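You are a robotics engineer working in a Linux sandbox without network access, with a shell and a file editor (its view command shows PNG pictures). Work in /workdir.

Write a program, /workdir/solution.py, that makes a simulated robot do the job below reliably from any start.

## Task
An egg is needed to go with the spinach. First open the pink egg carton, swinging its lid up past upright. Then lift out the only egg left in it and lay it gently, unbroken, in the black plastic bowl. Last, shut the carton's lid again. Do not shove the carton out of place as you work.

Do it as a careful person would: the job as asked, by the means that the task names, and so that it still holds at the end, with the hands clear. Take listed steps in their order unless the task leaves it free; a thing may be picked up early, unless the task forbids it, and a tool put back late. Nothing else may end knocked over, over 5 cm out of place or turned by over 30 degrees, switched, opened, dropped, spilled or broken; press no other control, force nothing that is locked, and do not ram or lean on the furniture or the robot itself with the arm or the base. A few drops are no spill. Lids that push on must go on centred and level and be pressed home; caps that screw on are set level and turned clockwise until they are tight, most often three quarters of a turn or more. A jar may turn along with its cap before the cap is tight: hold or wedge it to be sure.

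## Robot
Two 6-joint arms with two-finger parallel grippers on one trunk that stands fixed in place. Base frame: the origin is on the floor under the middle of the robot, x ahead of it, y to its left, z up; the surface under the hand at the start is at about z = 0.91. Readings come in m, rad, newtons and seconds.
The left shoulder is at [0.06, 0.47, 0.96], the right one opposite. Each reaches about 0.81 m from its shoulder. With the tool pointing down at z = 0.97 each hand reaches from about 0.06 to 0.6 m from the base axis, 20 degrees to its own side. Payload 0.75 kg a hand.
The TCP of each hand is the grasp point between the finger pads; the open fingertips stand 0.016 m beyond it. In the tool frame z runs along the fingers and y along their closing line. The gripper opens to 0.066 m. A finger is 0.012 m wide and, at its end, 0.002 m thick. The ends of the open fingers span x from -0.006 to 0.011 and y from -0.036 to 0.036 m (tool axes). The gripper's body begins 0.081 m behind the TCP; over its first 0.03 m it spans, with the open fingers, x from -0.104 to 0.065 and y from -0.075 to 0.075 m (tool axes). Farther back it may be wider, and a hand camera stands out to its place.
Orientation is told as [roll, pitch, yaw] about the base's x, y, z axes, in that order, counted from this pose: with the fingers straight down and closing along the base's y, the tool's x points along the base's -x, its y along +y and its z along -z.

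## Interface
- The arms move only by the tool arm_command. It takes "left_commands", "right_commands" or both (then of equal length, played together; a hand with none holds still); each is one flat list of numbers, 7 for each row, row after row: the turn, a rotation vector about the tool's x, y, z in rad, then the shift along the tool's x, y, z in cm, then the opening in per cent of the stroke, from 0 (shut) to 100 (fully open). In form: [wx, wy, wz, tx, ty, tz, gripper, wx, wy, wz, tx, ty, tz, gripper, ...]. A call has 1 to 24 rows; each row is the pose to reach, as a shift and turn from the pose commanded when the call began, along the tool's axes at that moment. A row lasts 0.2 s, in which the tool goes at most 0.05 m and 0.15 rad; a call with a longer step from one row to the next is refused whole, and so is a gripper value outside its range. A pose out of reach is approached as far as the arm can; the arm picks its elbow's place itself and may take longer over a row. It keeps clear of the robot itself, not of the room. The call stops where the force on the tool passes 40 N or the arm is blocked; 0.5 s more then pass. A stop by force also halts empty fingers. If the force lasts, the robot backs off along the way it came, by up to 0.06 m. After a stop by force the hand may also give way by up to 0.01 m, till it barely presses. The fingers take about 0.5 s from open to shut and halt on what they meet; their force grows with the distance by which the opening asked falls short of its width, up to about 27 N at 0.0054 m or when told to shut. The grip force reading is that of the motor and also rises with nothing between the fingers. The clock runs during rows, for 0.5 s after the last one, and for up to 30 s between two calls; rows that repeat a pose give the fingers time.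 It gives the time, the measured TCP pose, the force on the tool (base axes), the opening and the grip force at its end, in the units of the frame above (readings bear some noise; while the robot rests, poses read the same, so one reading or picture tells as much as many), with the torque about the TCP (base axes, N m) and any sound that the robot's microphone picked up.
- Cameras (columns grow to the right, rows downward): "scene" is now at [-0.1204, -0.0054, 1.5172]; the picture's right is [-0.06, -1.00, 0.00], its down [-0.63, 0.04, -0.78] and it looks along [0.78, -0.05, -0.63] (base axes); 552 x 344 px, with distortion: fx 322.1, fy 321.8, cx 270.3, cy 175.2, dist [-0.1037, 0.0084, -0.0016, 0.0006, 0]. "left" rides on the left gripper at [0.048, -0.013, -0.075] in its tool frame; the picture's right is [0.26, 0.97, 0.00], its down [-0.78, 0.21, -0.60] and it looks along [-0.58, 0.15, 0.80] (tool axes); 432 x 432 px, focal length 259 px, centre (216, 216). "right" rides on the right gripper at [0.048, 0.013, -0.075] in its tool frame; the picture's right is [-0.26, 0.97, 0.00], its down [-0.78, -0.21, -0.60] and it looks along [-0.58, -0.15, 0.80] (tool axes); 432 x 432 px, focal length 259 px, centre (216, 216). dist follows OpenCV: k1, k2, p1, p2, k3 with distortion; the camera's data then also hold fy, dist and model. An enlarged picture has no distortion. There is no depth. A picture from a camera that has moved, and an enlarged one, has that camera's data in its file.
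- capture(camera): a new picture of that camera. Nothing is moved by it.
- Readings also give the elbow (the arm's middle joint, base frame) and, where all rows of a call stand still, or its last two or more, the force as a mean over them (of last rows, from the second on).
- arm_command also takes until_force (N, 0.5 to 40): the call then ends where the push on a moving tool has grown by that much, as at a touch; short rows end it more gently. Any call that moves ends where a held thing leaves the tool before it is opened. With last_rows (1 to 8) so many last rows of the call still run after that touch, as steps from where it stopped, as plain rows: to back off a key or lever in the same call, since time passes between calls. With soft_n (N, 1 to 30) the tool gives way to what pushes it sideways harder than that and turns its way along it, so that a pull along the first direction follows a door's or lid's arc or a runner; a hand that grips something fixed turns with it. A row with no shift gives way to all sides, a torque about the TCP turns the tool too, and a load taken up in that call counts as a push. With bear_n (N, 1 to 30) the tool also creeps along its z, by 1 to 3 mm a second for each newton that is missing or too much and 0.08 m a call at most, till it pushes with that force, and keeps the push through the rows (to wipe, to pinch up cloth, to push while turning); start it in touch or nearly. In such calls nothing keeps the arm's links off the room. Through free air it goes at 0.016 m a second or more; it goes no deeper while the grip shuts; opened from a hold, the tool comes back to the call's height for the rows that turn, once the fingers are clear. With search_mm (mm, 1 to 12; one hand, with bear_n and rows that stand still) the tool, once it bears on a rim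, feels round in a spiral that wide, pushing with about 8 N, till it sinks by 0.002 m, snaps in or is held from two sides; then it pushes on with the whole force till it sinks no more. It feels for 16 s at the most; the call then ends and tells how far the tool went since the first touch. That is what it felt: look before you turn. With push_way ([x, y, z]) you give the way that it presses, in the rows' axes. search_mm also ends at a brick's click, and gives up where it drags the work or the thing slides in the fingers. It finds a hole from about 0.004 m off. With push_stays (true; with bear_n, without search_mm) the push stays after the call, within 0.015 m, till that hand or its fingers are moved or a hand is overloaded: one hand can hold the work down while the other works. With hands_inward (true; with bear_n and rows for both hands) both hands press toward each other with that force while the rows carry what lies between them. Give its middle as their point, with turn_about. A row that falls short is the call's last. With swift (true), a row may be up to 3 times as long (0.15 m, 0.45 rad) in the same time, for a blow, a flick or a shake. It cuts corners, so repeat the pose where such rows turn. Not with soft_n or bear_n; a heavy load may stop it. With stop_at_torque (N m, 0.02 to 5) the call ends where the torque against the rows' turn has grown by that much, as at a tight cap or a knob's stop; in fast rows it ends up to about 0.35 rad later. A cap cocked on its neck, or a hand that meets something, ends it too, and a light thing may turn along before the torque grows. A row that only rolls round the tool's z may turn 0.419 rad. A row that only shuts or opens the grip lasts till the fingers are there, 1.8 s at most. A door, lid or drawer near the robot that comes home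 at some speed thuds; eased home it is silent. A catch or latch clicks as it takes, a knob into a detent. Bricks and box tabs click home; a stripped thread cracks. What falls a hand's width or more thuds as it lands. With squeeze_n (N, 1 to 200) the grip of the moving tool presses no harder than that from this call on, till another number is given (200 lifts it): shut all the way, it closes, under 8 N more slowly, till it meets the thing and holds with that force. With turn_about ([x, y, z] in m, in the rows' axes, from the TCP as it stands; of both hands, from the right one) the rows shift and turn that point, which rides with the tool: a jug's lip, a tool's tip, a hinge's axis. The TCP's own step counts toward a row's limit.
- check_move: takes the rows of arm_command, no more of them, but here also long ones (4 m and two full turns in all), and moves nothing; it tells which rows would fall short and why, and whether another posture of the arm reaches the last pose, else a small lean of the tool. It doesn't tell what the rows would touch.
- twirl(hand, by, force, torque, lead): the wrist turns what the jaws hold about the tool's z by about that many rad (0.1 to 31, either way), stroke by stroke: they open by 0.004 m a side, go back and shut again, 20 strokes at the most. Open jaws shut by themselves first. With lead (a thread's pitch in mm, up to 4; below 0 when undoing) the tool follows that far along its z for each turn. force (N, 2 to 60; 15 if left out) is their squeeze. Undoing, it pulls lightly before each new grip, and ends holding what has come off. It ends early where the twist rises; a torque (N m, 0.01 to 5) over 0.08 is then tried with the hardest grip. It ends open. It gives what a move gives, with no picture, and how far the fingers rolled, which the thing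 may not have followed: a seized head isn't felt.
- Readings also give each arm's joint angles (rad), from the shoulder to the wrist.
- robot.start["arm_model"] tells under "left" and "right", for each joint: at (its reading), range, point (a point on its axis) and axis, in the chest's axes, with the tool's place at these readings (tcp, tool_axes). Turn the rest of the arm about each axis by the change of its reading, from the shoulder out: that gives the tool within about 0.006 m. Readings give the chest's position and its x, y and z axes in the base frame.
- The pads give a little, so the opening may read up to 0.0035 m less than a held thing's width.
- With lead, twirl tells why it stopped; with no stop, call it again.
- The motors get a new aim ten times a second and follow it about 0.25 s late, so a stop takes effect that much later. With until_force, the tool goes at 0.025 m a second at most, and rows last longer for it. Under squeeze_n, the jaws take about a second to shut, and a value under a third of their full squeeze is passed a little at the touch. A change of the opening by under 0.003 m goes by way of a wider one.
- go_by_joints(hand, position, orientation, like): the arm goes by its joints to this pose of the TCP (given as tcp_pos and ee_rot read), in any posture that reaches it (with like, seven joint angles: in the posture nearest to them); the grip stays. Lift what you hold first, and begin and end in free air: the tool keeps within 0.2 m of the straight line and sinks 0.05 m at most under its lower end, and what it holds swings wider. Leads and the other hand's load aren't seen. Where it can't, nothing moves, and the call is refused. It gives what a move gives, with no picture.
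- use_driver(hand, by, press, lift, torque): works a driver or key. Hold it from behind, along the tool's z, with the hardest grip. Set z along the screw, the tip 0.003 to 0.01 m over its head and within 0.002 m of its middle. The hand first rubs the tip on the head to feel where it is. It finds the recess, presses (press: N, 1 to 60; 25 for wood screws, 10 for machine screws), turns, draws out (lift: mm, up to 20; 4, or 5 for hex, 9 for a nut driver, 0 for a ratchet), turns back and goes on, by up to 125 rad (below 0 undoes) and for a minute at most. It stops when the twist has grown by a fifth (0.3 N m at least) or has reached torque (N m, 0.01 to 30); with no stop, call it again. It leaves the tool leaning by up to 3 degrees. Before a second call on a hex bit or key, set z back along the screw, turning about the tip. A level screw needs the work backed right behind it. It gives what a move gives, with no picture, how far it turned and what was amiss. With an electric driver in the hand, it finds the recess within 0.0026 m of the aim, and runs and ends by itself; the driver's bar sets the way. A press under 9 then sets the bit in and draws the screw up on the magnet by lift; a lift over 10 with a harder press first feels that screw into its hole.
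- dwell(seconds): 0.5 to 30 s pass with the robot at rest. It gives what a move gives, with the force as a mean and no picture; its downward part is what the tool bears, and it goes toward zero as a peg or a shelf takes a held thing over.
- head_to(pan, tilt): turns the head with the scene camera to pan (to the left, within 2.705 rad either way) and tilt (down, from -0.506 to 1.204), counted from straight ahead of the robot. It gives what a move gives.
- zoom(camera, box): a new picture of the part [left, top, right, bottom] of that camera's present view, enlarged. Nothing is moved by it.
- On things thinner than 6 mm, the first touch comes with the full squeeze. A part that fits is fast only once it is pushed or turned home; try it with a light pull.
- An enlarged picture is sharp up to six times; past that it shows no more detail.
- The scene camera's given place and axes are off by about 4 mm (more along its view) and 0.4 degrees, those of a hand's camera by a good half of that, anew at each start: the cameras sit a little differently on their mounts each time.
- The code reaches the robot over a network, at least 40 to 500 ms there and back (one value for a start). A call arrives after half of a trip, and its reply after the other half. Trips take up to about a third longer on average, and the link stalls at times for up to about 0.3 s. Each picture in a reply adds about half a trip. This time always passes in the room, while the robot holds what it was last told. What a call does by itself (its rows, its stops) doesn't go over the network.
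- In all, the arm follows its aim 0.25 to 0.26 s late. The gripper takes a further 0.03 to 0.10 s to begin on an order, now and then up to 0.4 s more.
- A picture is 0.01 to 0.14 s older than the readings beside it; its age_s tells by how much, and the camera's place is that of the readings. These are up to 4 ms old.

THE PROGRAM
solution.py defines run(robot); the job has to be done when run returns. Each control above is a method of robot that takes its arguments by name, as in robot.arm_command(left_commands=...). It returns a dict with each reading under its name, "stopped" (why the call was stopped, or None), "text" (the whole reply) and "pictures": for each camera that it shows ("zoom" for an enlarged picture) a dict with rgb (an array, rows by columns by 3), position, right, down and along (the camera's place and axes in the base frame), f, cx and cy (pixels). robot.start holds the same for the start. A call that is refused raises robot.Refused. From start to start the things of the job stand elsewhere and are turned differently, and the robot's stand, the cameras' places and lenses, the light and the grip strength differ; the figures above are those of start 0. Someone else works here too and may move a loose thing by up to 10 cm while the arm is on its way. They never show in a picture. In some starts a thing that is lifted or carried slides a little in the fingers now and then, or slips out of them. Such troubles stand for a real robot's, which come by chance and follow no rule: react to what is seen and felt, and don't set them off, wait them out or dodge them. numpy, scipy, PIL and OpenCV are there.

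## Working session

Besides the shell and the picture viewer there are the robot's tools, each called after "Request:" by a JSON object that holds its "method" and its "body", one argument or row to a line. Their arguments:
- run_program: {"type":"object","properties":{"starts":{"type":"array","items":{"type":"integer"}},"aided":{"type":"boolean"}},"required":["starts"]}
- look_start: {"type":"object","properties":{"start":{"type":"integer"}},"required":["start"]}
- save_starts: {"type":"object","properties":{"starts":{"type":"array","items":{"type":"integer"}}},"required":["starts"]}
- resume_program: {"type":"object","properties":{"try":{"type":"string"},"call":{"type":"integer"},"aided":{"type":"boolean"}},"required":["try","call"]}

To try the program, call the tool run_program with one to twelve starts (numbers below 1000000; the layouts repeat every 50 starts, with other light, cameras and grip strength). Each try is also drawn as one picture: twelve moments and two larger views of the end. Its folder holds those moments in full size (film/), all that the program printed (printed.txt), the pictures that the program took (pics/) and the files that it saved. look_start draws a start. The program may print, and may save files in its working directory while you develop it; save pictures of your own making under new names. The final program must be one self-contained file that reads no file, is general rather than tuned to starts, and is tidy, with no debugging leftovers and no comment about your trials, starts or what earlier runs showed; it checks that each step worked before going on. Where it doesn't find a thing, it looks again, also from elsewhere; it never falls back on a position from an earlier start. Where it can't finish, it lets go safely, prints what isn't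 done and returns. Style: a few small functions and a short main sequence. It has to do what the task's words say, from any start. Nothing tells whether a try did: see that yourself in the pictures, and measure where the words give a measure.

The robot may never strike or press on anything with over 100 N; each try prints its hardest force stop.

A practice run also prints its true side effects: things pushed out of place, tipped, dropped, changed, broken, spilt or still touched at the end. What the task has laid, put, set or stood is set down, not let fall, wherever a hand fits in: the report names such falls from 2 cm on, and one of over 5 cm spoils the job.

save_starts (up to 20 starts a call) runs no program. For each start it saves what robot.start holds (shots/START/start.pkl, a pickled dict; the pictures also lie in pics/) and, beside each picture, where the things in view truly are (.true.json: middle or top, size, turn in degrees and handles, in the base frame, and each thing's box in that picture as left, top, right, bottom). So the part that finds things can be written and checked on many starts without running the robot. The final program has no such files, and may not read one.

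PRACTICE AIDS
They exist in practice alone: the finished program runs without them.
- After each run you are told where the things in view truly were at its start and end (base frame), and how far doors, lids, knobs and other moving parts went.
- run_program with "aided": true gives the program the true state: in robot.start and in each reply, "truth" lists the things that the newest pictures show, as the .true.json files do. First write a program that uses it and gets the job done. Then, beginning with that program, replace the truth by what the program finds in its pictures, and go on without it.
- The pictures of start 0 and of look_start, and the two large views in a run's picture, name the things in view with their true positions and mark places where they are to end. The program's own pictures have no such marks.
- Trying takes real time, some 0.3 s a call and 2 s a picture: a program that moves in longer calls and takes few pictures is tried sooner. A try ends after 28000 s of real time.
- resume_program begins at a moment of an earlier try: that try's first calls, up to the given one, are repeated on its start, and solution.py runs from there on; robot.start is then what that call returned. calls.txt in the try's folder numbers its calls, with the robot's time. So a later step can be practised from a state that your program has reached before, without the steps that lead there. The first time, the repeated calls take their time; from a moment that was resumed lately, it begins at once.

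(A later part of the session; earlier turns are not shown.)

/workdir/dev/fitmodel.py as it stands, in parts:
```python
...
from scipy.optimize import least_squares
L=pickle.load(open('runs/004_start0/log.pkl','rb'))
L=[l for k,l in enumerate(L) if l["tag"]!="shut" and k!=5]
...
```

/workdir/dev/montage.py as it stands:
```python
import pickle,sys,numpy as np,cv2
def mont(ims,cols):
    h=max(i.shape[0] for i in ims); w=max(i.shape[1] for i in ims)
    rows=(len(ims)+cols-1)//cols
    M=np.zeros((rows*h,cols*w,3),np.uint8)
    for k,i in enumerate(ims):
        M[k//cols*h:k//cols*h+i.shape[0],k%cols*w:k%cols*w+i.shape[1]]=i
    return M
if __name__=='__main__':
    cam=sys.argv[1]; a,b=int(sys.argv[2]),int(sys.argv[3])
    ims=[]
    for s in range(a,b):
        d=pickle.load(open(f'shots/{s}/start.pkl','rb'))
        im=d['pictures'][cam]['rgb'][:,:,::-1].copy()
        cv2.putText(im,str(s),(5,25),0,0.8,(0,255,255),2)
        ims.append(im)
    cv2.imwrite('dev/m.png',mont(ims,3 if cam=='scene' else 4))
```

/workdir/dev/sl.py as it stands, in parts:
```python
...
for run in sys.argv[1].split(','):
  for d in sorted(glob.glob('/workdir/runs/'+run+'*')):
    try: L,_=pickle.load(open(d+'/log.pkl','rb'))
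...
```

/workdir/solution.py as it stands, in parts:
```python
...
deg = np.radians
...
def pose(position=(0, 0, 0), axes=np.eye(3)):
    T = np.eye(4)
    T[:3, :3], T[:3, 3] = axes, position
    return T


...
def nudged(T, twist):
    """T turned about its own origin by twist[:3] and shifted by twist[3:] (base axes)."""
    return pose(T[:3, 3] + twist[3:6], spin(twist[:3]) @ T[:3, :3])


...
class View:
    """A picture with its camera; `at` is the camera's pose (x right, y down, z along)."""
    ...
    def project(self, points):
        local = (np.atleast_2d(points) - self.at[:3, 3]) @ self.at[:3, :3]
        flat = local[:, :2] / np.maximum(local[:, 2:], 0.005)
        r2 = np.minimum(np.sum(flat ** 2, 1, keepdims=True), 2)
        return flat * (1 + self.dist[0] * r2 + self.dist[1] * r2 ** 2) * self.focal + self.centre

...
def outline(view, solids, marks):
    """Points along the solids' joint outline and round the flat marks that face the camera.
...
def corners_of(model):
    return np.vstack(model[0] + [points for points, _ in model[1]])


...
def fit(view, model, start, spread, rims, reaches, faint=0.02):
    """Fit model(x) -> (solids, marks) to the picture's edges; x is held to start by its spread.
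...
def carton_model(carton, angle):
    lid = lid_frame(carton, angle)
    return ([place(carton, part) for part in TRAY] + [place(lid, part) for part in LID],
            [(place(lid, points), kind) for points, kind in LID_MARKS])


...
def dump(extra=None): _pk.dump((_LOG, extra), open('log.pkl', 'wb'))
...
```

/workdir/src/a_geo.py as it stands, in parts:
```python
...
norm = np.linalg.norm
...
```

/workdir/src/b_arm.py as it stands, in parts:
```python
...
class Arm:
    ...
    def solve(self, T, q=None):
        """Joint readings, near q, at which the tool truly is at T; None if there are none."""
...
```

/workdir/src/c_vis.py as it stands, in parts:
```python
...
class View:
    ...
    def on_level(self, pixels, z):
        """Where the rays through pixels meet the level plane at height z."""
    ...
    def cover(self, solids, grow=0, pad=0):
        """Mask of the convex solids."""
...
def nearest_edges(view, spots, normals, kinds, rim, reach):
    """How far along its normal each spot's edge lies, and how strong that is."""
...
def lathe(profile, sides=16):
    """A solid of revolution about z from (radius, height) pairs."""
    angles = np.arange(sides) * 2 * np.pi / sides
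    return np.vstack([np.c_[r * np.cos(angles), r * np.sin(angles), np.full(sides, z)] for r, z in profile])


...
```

View /workdir/dev/m.png

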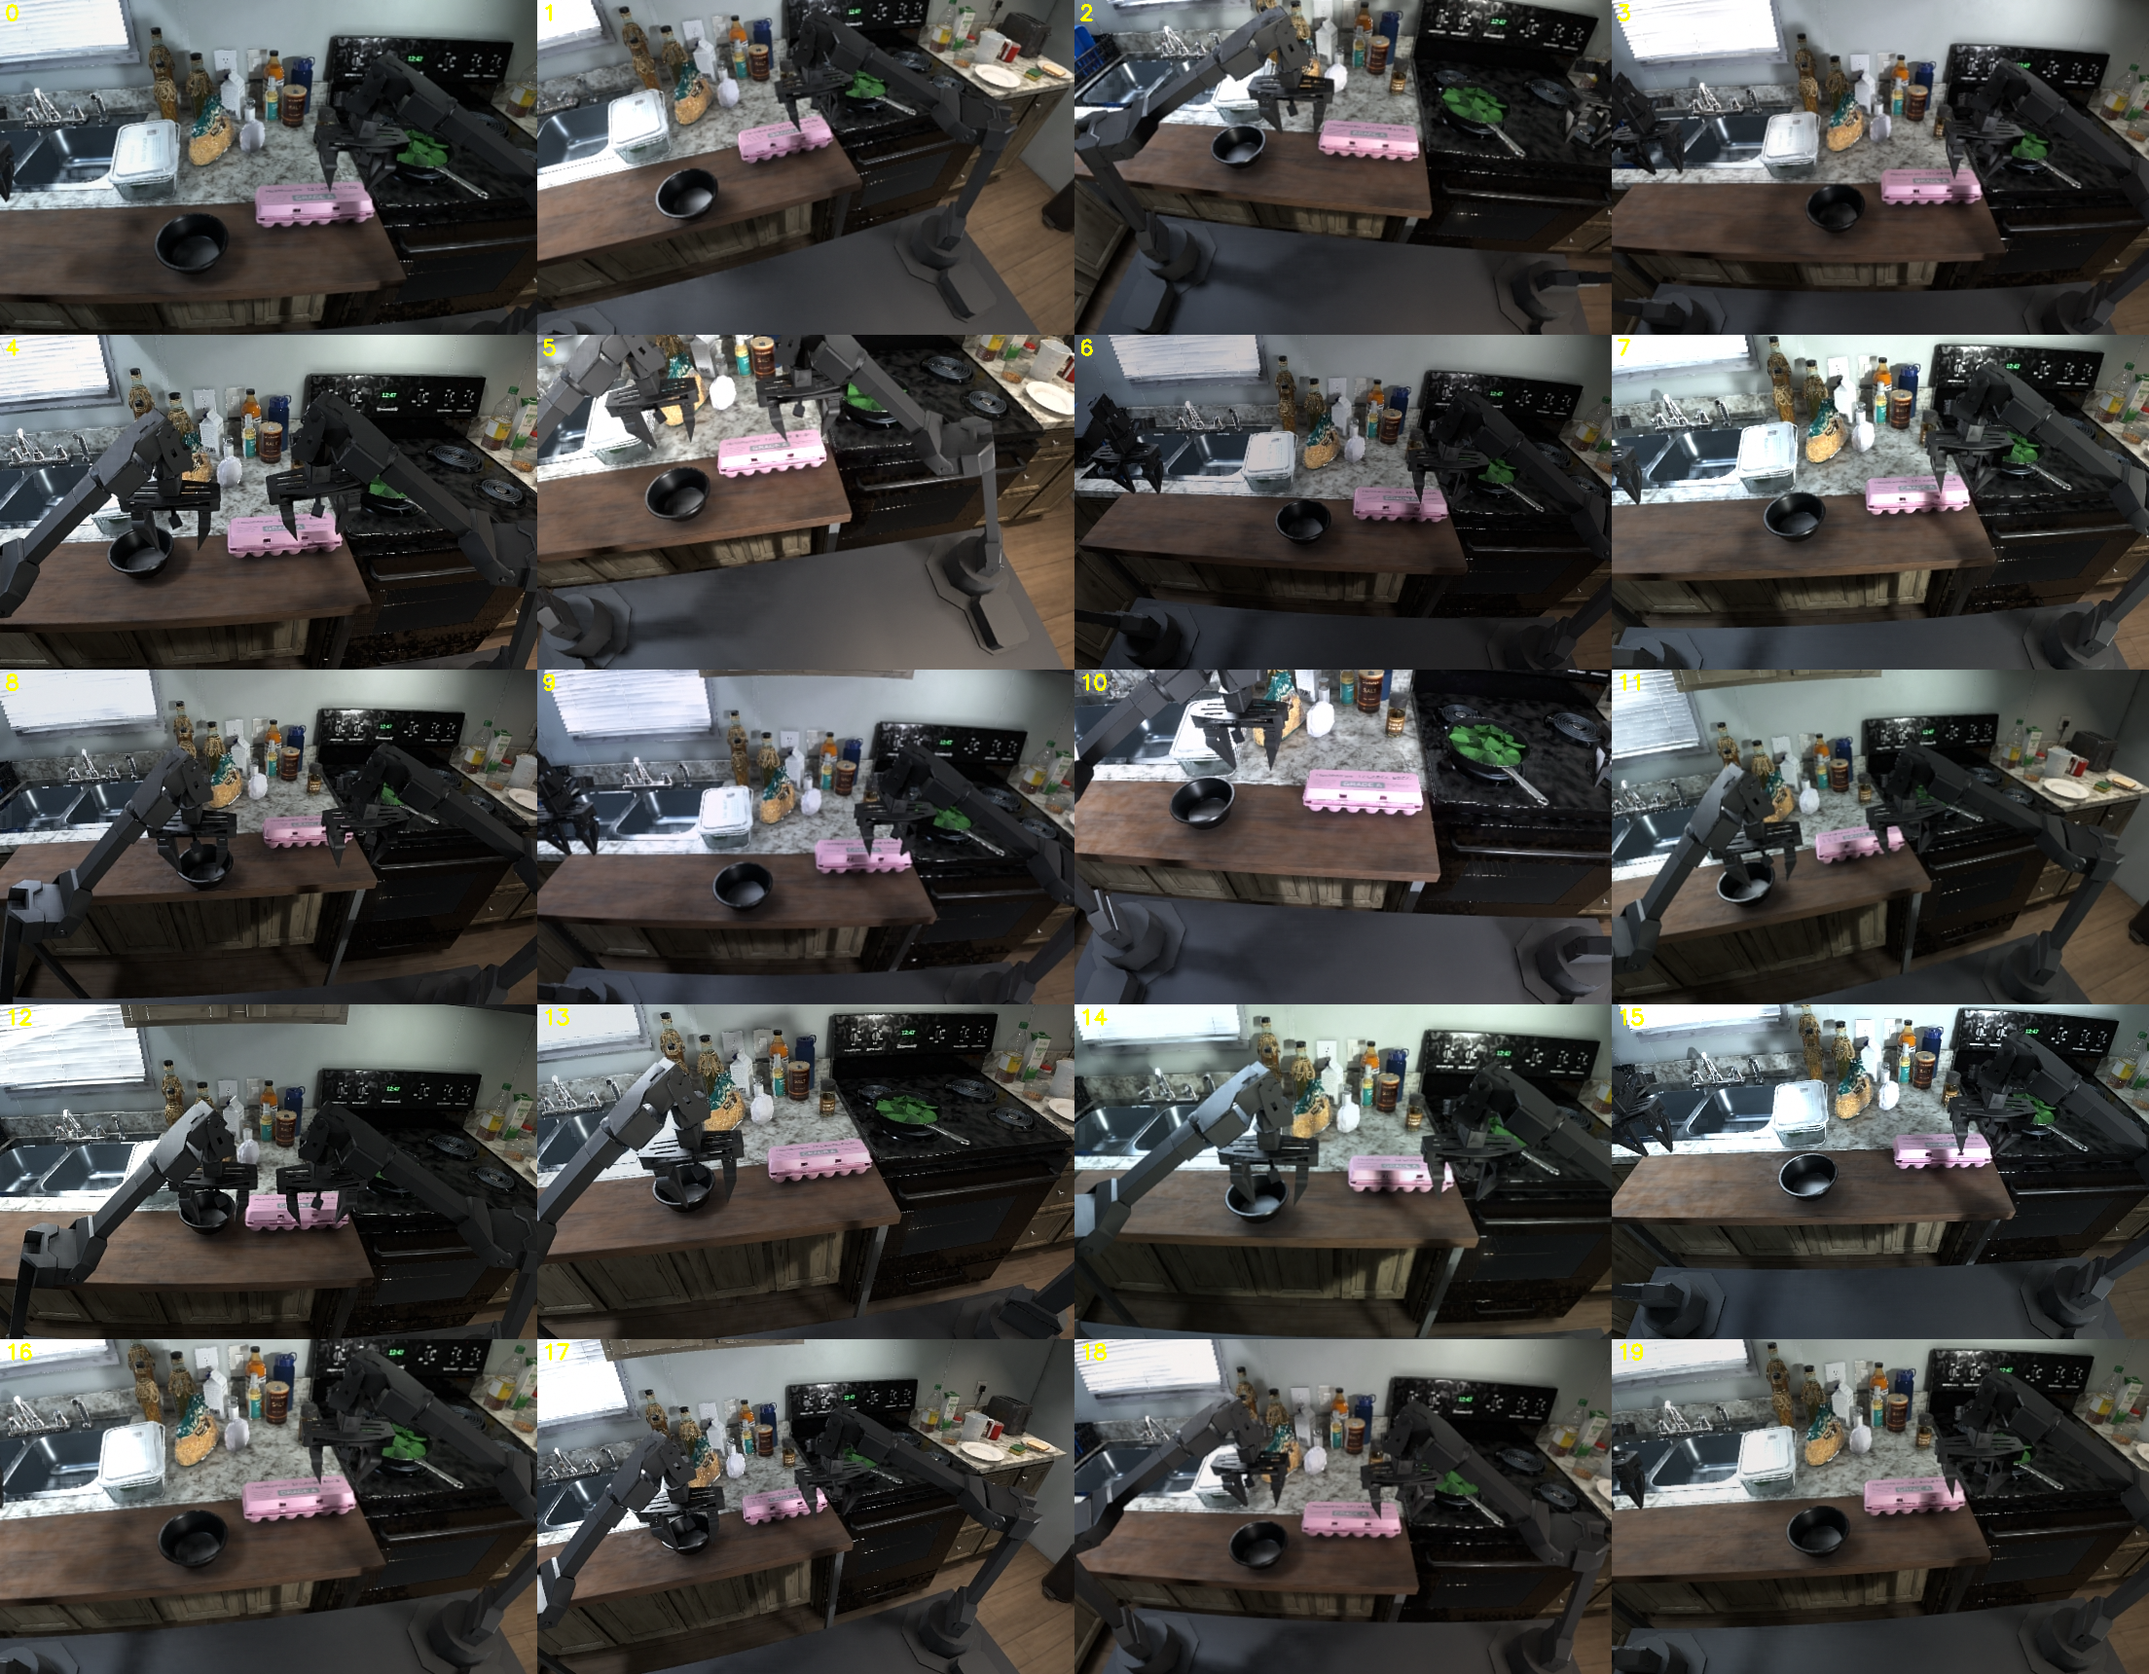

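```bash
cd /workdir && cat > dev/lg.py <<'E'
import sys,pickle,glob,numpy as np,cv2
sys.path.insert(0,'/workdir'); sys.path.insert(0,'/workdir/dev')
import solution as S
from solution import *
from montage import mont
def load(run):
    return pickle.load(open(glob.glob('/workdir/runs/'+run+'*')[0]+'/log.pkl','rb'))[0]
def view_of(l):
    at=l['at']
    v=View(dict(rgb=l['rgb'],position=at[:3,3],right=at[:3,0],down=at[:3,1],along=at[:3,2],f=l['focal'][0],fy=l['focal'][1],cx=l['centre'][0],cy=l['centre'][1],dist=l['dist']))
    v.hidden=np.unpackbits(l['hidden'])[:v.size[0]*v.size[1]].reshape(v.size).astype(bool)
    return v
def draw(v,sc=2,shape=None,lines=(),text='',gamma=1):
    im=cv2.resize((255*(v.rgb/255)**gamma).astype(np.uint8)[:,:,::-1],None,fx=sc,fy=sc,interpolation=cv2.INTER_CUBIC if sc>1 else cv2.INTER_AREA)
    if shape is not None:
        b,n,k=outline(v,*shape)
        if len(b):
            for u in v.project(b@corners_of(shape)): cv2.circle(im,tuple((u*sc).astype(int)),1 if sc>1.2 else 0,(0,255,0),-1)
    for P,c in lines:
        cv2.polylines(im,[np.round(v.project(P)*sc*8-4).astype(np.int32)],False,c,1,cv2.LINE_AA,3)
    cv2.putText(im,text,(4,14),0,0.45,(0,255,255),1)
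    return im
E
cat > dev/t1.py <<'E'
from lg import *
L=load('007'); carton=pose([.4507,-.1703,.91]); ang=deg(108.7)
V=[]
for k in (4,5,6,7):
    v=view_of(L[k])
    if k==7: v.hidden[:]=False
    at0=v.at.copy()
    def model(x): return carton_model(at0@np.linalg.inv(nudged(at0,x))@carton,ang)
    x,cov,sh=fit(v,model,np.zeros(6),[.03]*3+[.006]*3,('pink','rose'),[12,8,6,4,3,2,2,2])
    v.at=nudged(at0,x); print(k,sh,(x[:3]*57.3).round(1),(x[3:]*1000).round(1))
    V.append(v)
pickle.dump(V,open('/tmp/V.pkl','wb'))
ims=[]
for v in V[:3]:
    ims.append(draw(v,2.5,carton_model(carton,ang),gamma=.7)[:700])
ims.append(draw(V[3],2,carton_model(carton,ang),gamma=.7))
cv2.imwrite('/workdir/dev/m.png',mont(ims,2))
E
cd dev && python3 t1.py
```

```text
4 0.8431372549019608 [ 0.   0.4 -0.2] [0.6 0.1 1.6]
5 0.6261682242990654 [0.3 1.1 0. ] [ 3.5 -1.8  2.2]
6 0.7361111111111112 [ 0.  -0.2 -0.5] [ 1.7 -2.2  0.8]
7 0.9138461538461539 [-0.2 -0.6 -0.6] [ 3.6  6.6 -0.6]
```

View /workdir/dev/m.png

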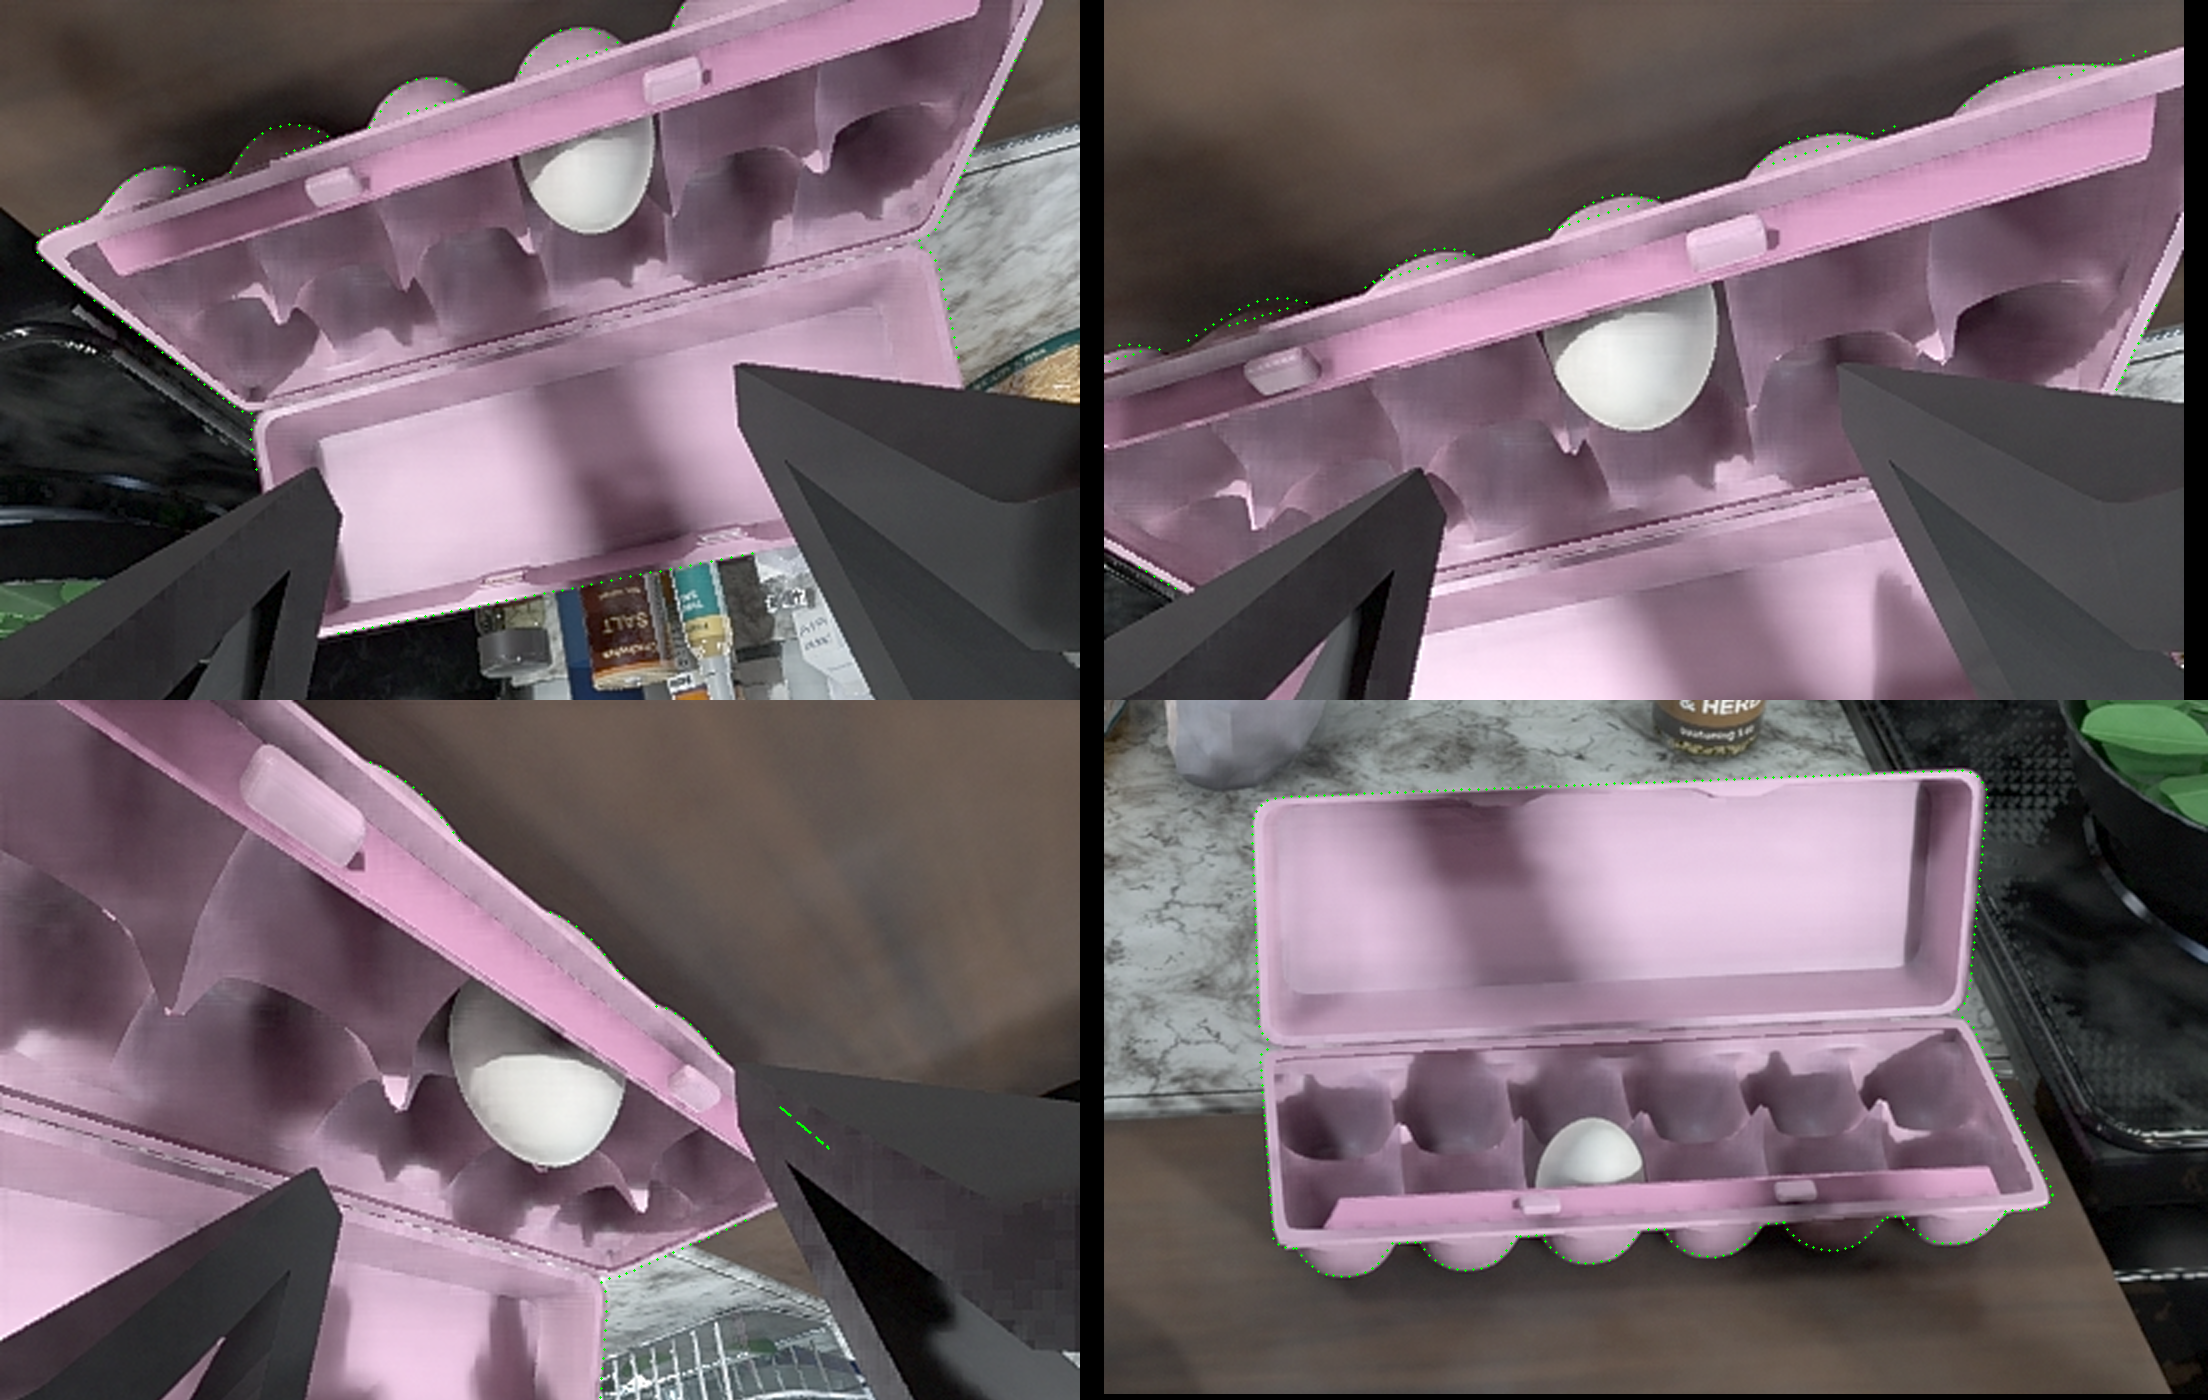

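```bash
cd /workdir/dev && cat > t2.py <<'E'
from lg import *
from scipy.optimize import least_squares
V=pickle.load(open('/tmp/V.pkl','rb')); carton=pose([.4507,-.1703,.91]); c=carton[:3,3]
def ray(v,u):
    p=v.on_level(np.array(u,float),0.9)[0]; o=v.at[:3,3]; return o-c,(p-o)/norm(p-o)
obs=[(0,(120/2.5,276/2.5)),(0,(976/2.5,10/2.5)),(1,(0,450/2.5)),(1,(1044/2.5,155/2.5)),(2,(56/2.5,0)),(2,(752/2.5,460/2.5)),(3,(234/2,499/2)),(3,(883/2,466/2))]
def res(p):
    r=[]
    for k,u in obs:
        o,d=ray(V[k],u); n=np.cross(d,[0,1,0]); n/=norm(n); r.append((np.array([p[0],0,p[1]])-o)@n)
    return r
s=least_squares(res,[-.046,.056]); print('flap top',s.x,np.round(np.array(s.fun)*1000,1))
def onx(k,u,x):
    o,d=ray(V[k],u); return (o+d*(x-o[0])/d[0]).round(4)
for k,u in obs: print(k,onx(k,u,s.x[0]))
print('saddles',onx(0,(472/2.5,228/2.5),0),onx(0,(758/2.5,148/2.5),0),onx(2,(240/2.5,278/2.5),0),onx(3,((1700-1104)/2,(1143-700)/2),0),onx(1,((1850-1104)/2.5,333/2.5),0))
print('posts',onx(0,(820/2.5,172/2.5),0),onx(2,(172/2.5,315/2.5),0),onx(2,(400/2.5,410/2.5),0),onx(1,((1940-1104)/2.5,362/2.5),0))
# egg
def egg(p,n=13):
    t=np.linspace(0,np.pi,n); z=-np.cos(t); r=np.sin(t)*(1-p[5]*z)
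    return lathe(list(zip(r*p[3],z*p[4])),24)+p[:3]+c
for v in V:
    r,g,b=np.moveaxis(v.rgb,2,0)
    v.maps['white']=-v.maps['pink']
    flap=np.array([[x,y,z] for x,z in ((s.x[0],s.x[1]),(-.053,.04),(-.05,0)) for y in (-.13,.13)])+c
    v.hidden|=v.cover([flap],grow=2)
p=np.array([-.024,.024,.035,.021,.028,.1])
for reach in (6,4,3,2,2,2):
    JJ=[];mm=[]
    for v in V:
        sh=([egg(p)],[]); bl,n,k=outline(v,*sh); sp=v.project(bl@corners_of(sh))
        miss,st=nearest_edges(v,sp,n,k,'white',reach)
        J=np.transpose([np.sum((v.project(bl@egg(p+d))-sp)*n,1)/1e-5 for d in 1e-5*np.eye(6)])
        w=np.sqrt((st>.02)/(1+miss**2)); JJ.append(J*w[:,None]); mm.append(miss*w)
    J=np.vstack(JJ); m=np.concatenate(mm); P=np.diag(1/np.array([.01,.01,.002,.002,.001,.2])**2)
    p=p+np.linalg.solve(J.T@J+P,J.T@m-P@(p-np.array([-.024,.024,.035,.021,.028,.1]))); print(p.round(4),m.std())
ims=[draw(v,2.5,([egg(p)],[]),gamma=.7)[:500] for v in V[:3]]+[draw(V[3],2,([egg(p)],[]),gamma=.7)[200:]]
cv2.imwrite('m.png',mont(ims,2))
E
python3 t2.py
```

```text
flap top [-0.0407022   0.04788356] [ 0.1  0.8 -1.3  0.   0.2  0.4 -0.2 -0.1]
0 [-0.0407 -0.1256  0.0477]
0 [-0.0407  0.1257  0.0467]
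1 [-0.0407 -0.1008  0.0502]
1 [-0.0407  0.1261  0.0478]
2 [-0.0407 -0.0734  0.0474]
2 [-0.0407  0.0942  0.0471]
3 [-0.0407  0.1236  0.0482]
3 [-0.0407 -0.1233  0.048 ]
saddles [ 0.     -0.0201  0.0262] [0.     0.08   0.0276] [ 0.     -0.0363  0.0294] [ 0.     -0.0246  0.0265] [-0.      0.0778  0.0282]
posts [0.     0.0953 0.0445] [ 0.     -0.0473  0.0458] [0.     0.0007 0.0453] [0.     0.0945 0.0463]
[-0.0245  0.0241  0.035   0.0214  0.0284  0.1196] 0.5389558918866441
[-0.0246  0.0241  0.0351  0.0214  0.0284  0.1234] 0.4819009138731671
[-0.0246  0.0241  0.0352  0.0214  0.0284  0.1264] 0.478276090049176
[-0.0246  0.0241  0.0352  0.0214  0.0284  0.1276] 0.4727219832846276
[-0.0246  0.0241  0.0352  0.0214  0.0284  0.1297] 0.46890009097092805
[-0.0246  0.0241  0.0352  0.0214  0.0284  0.1346] 0.46696018202925116
```

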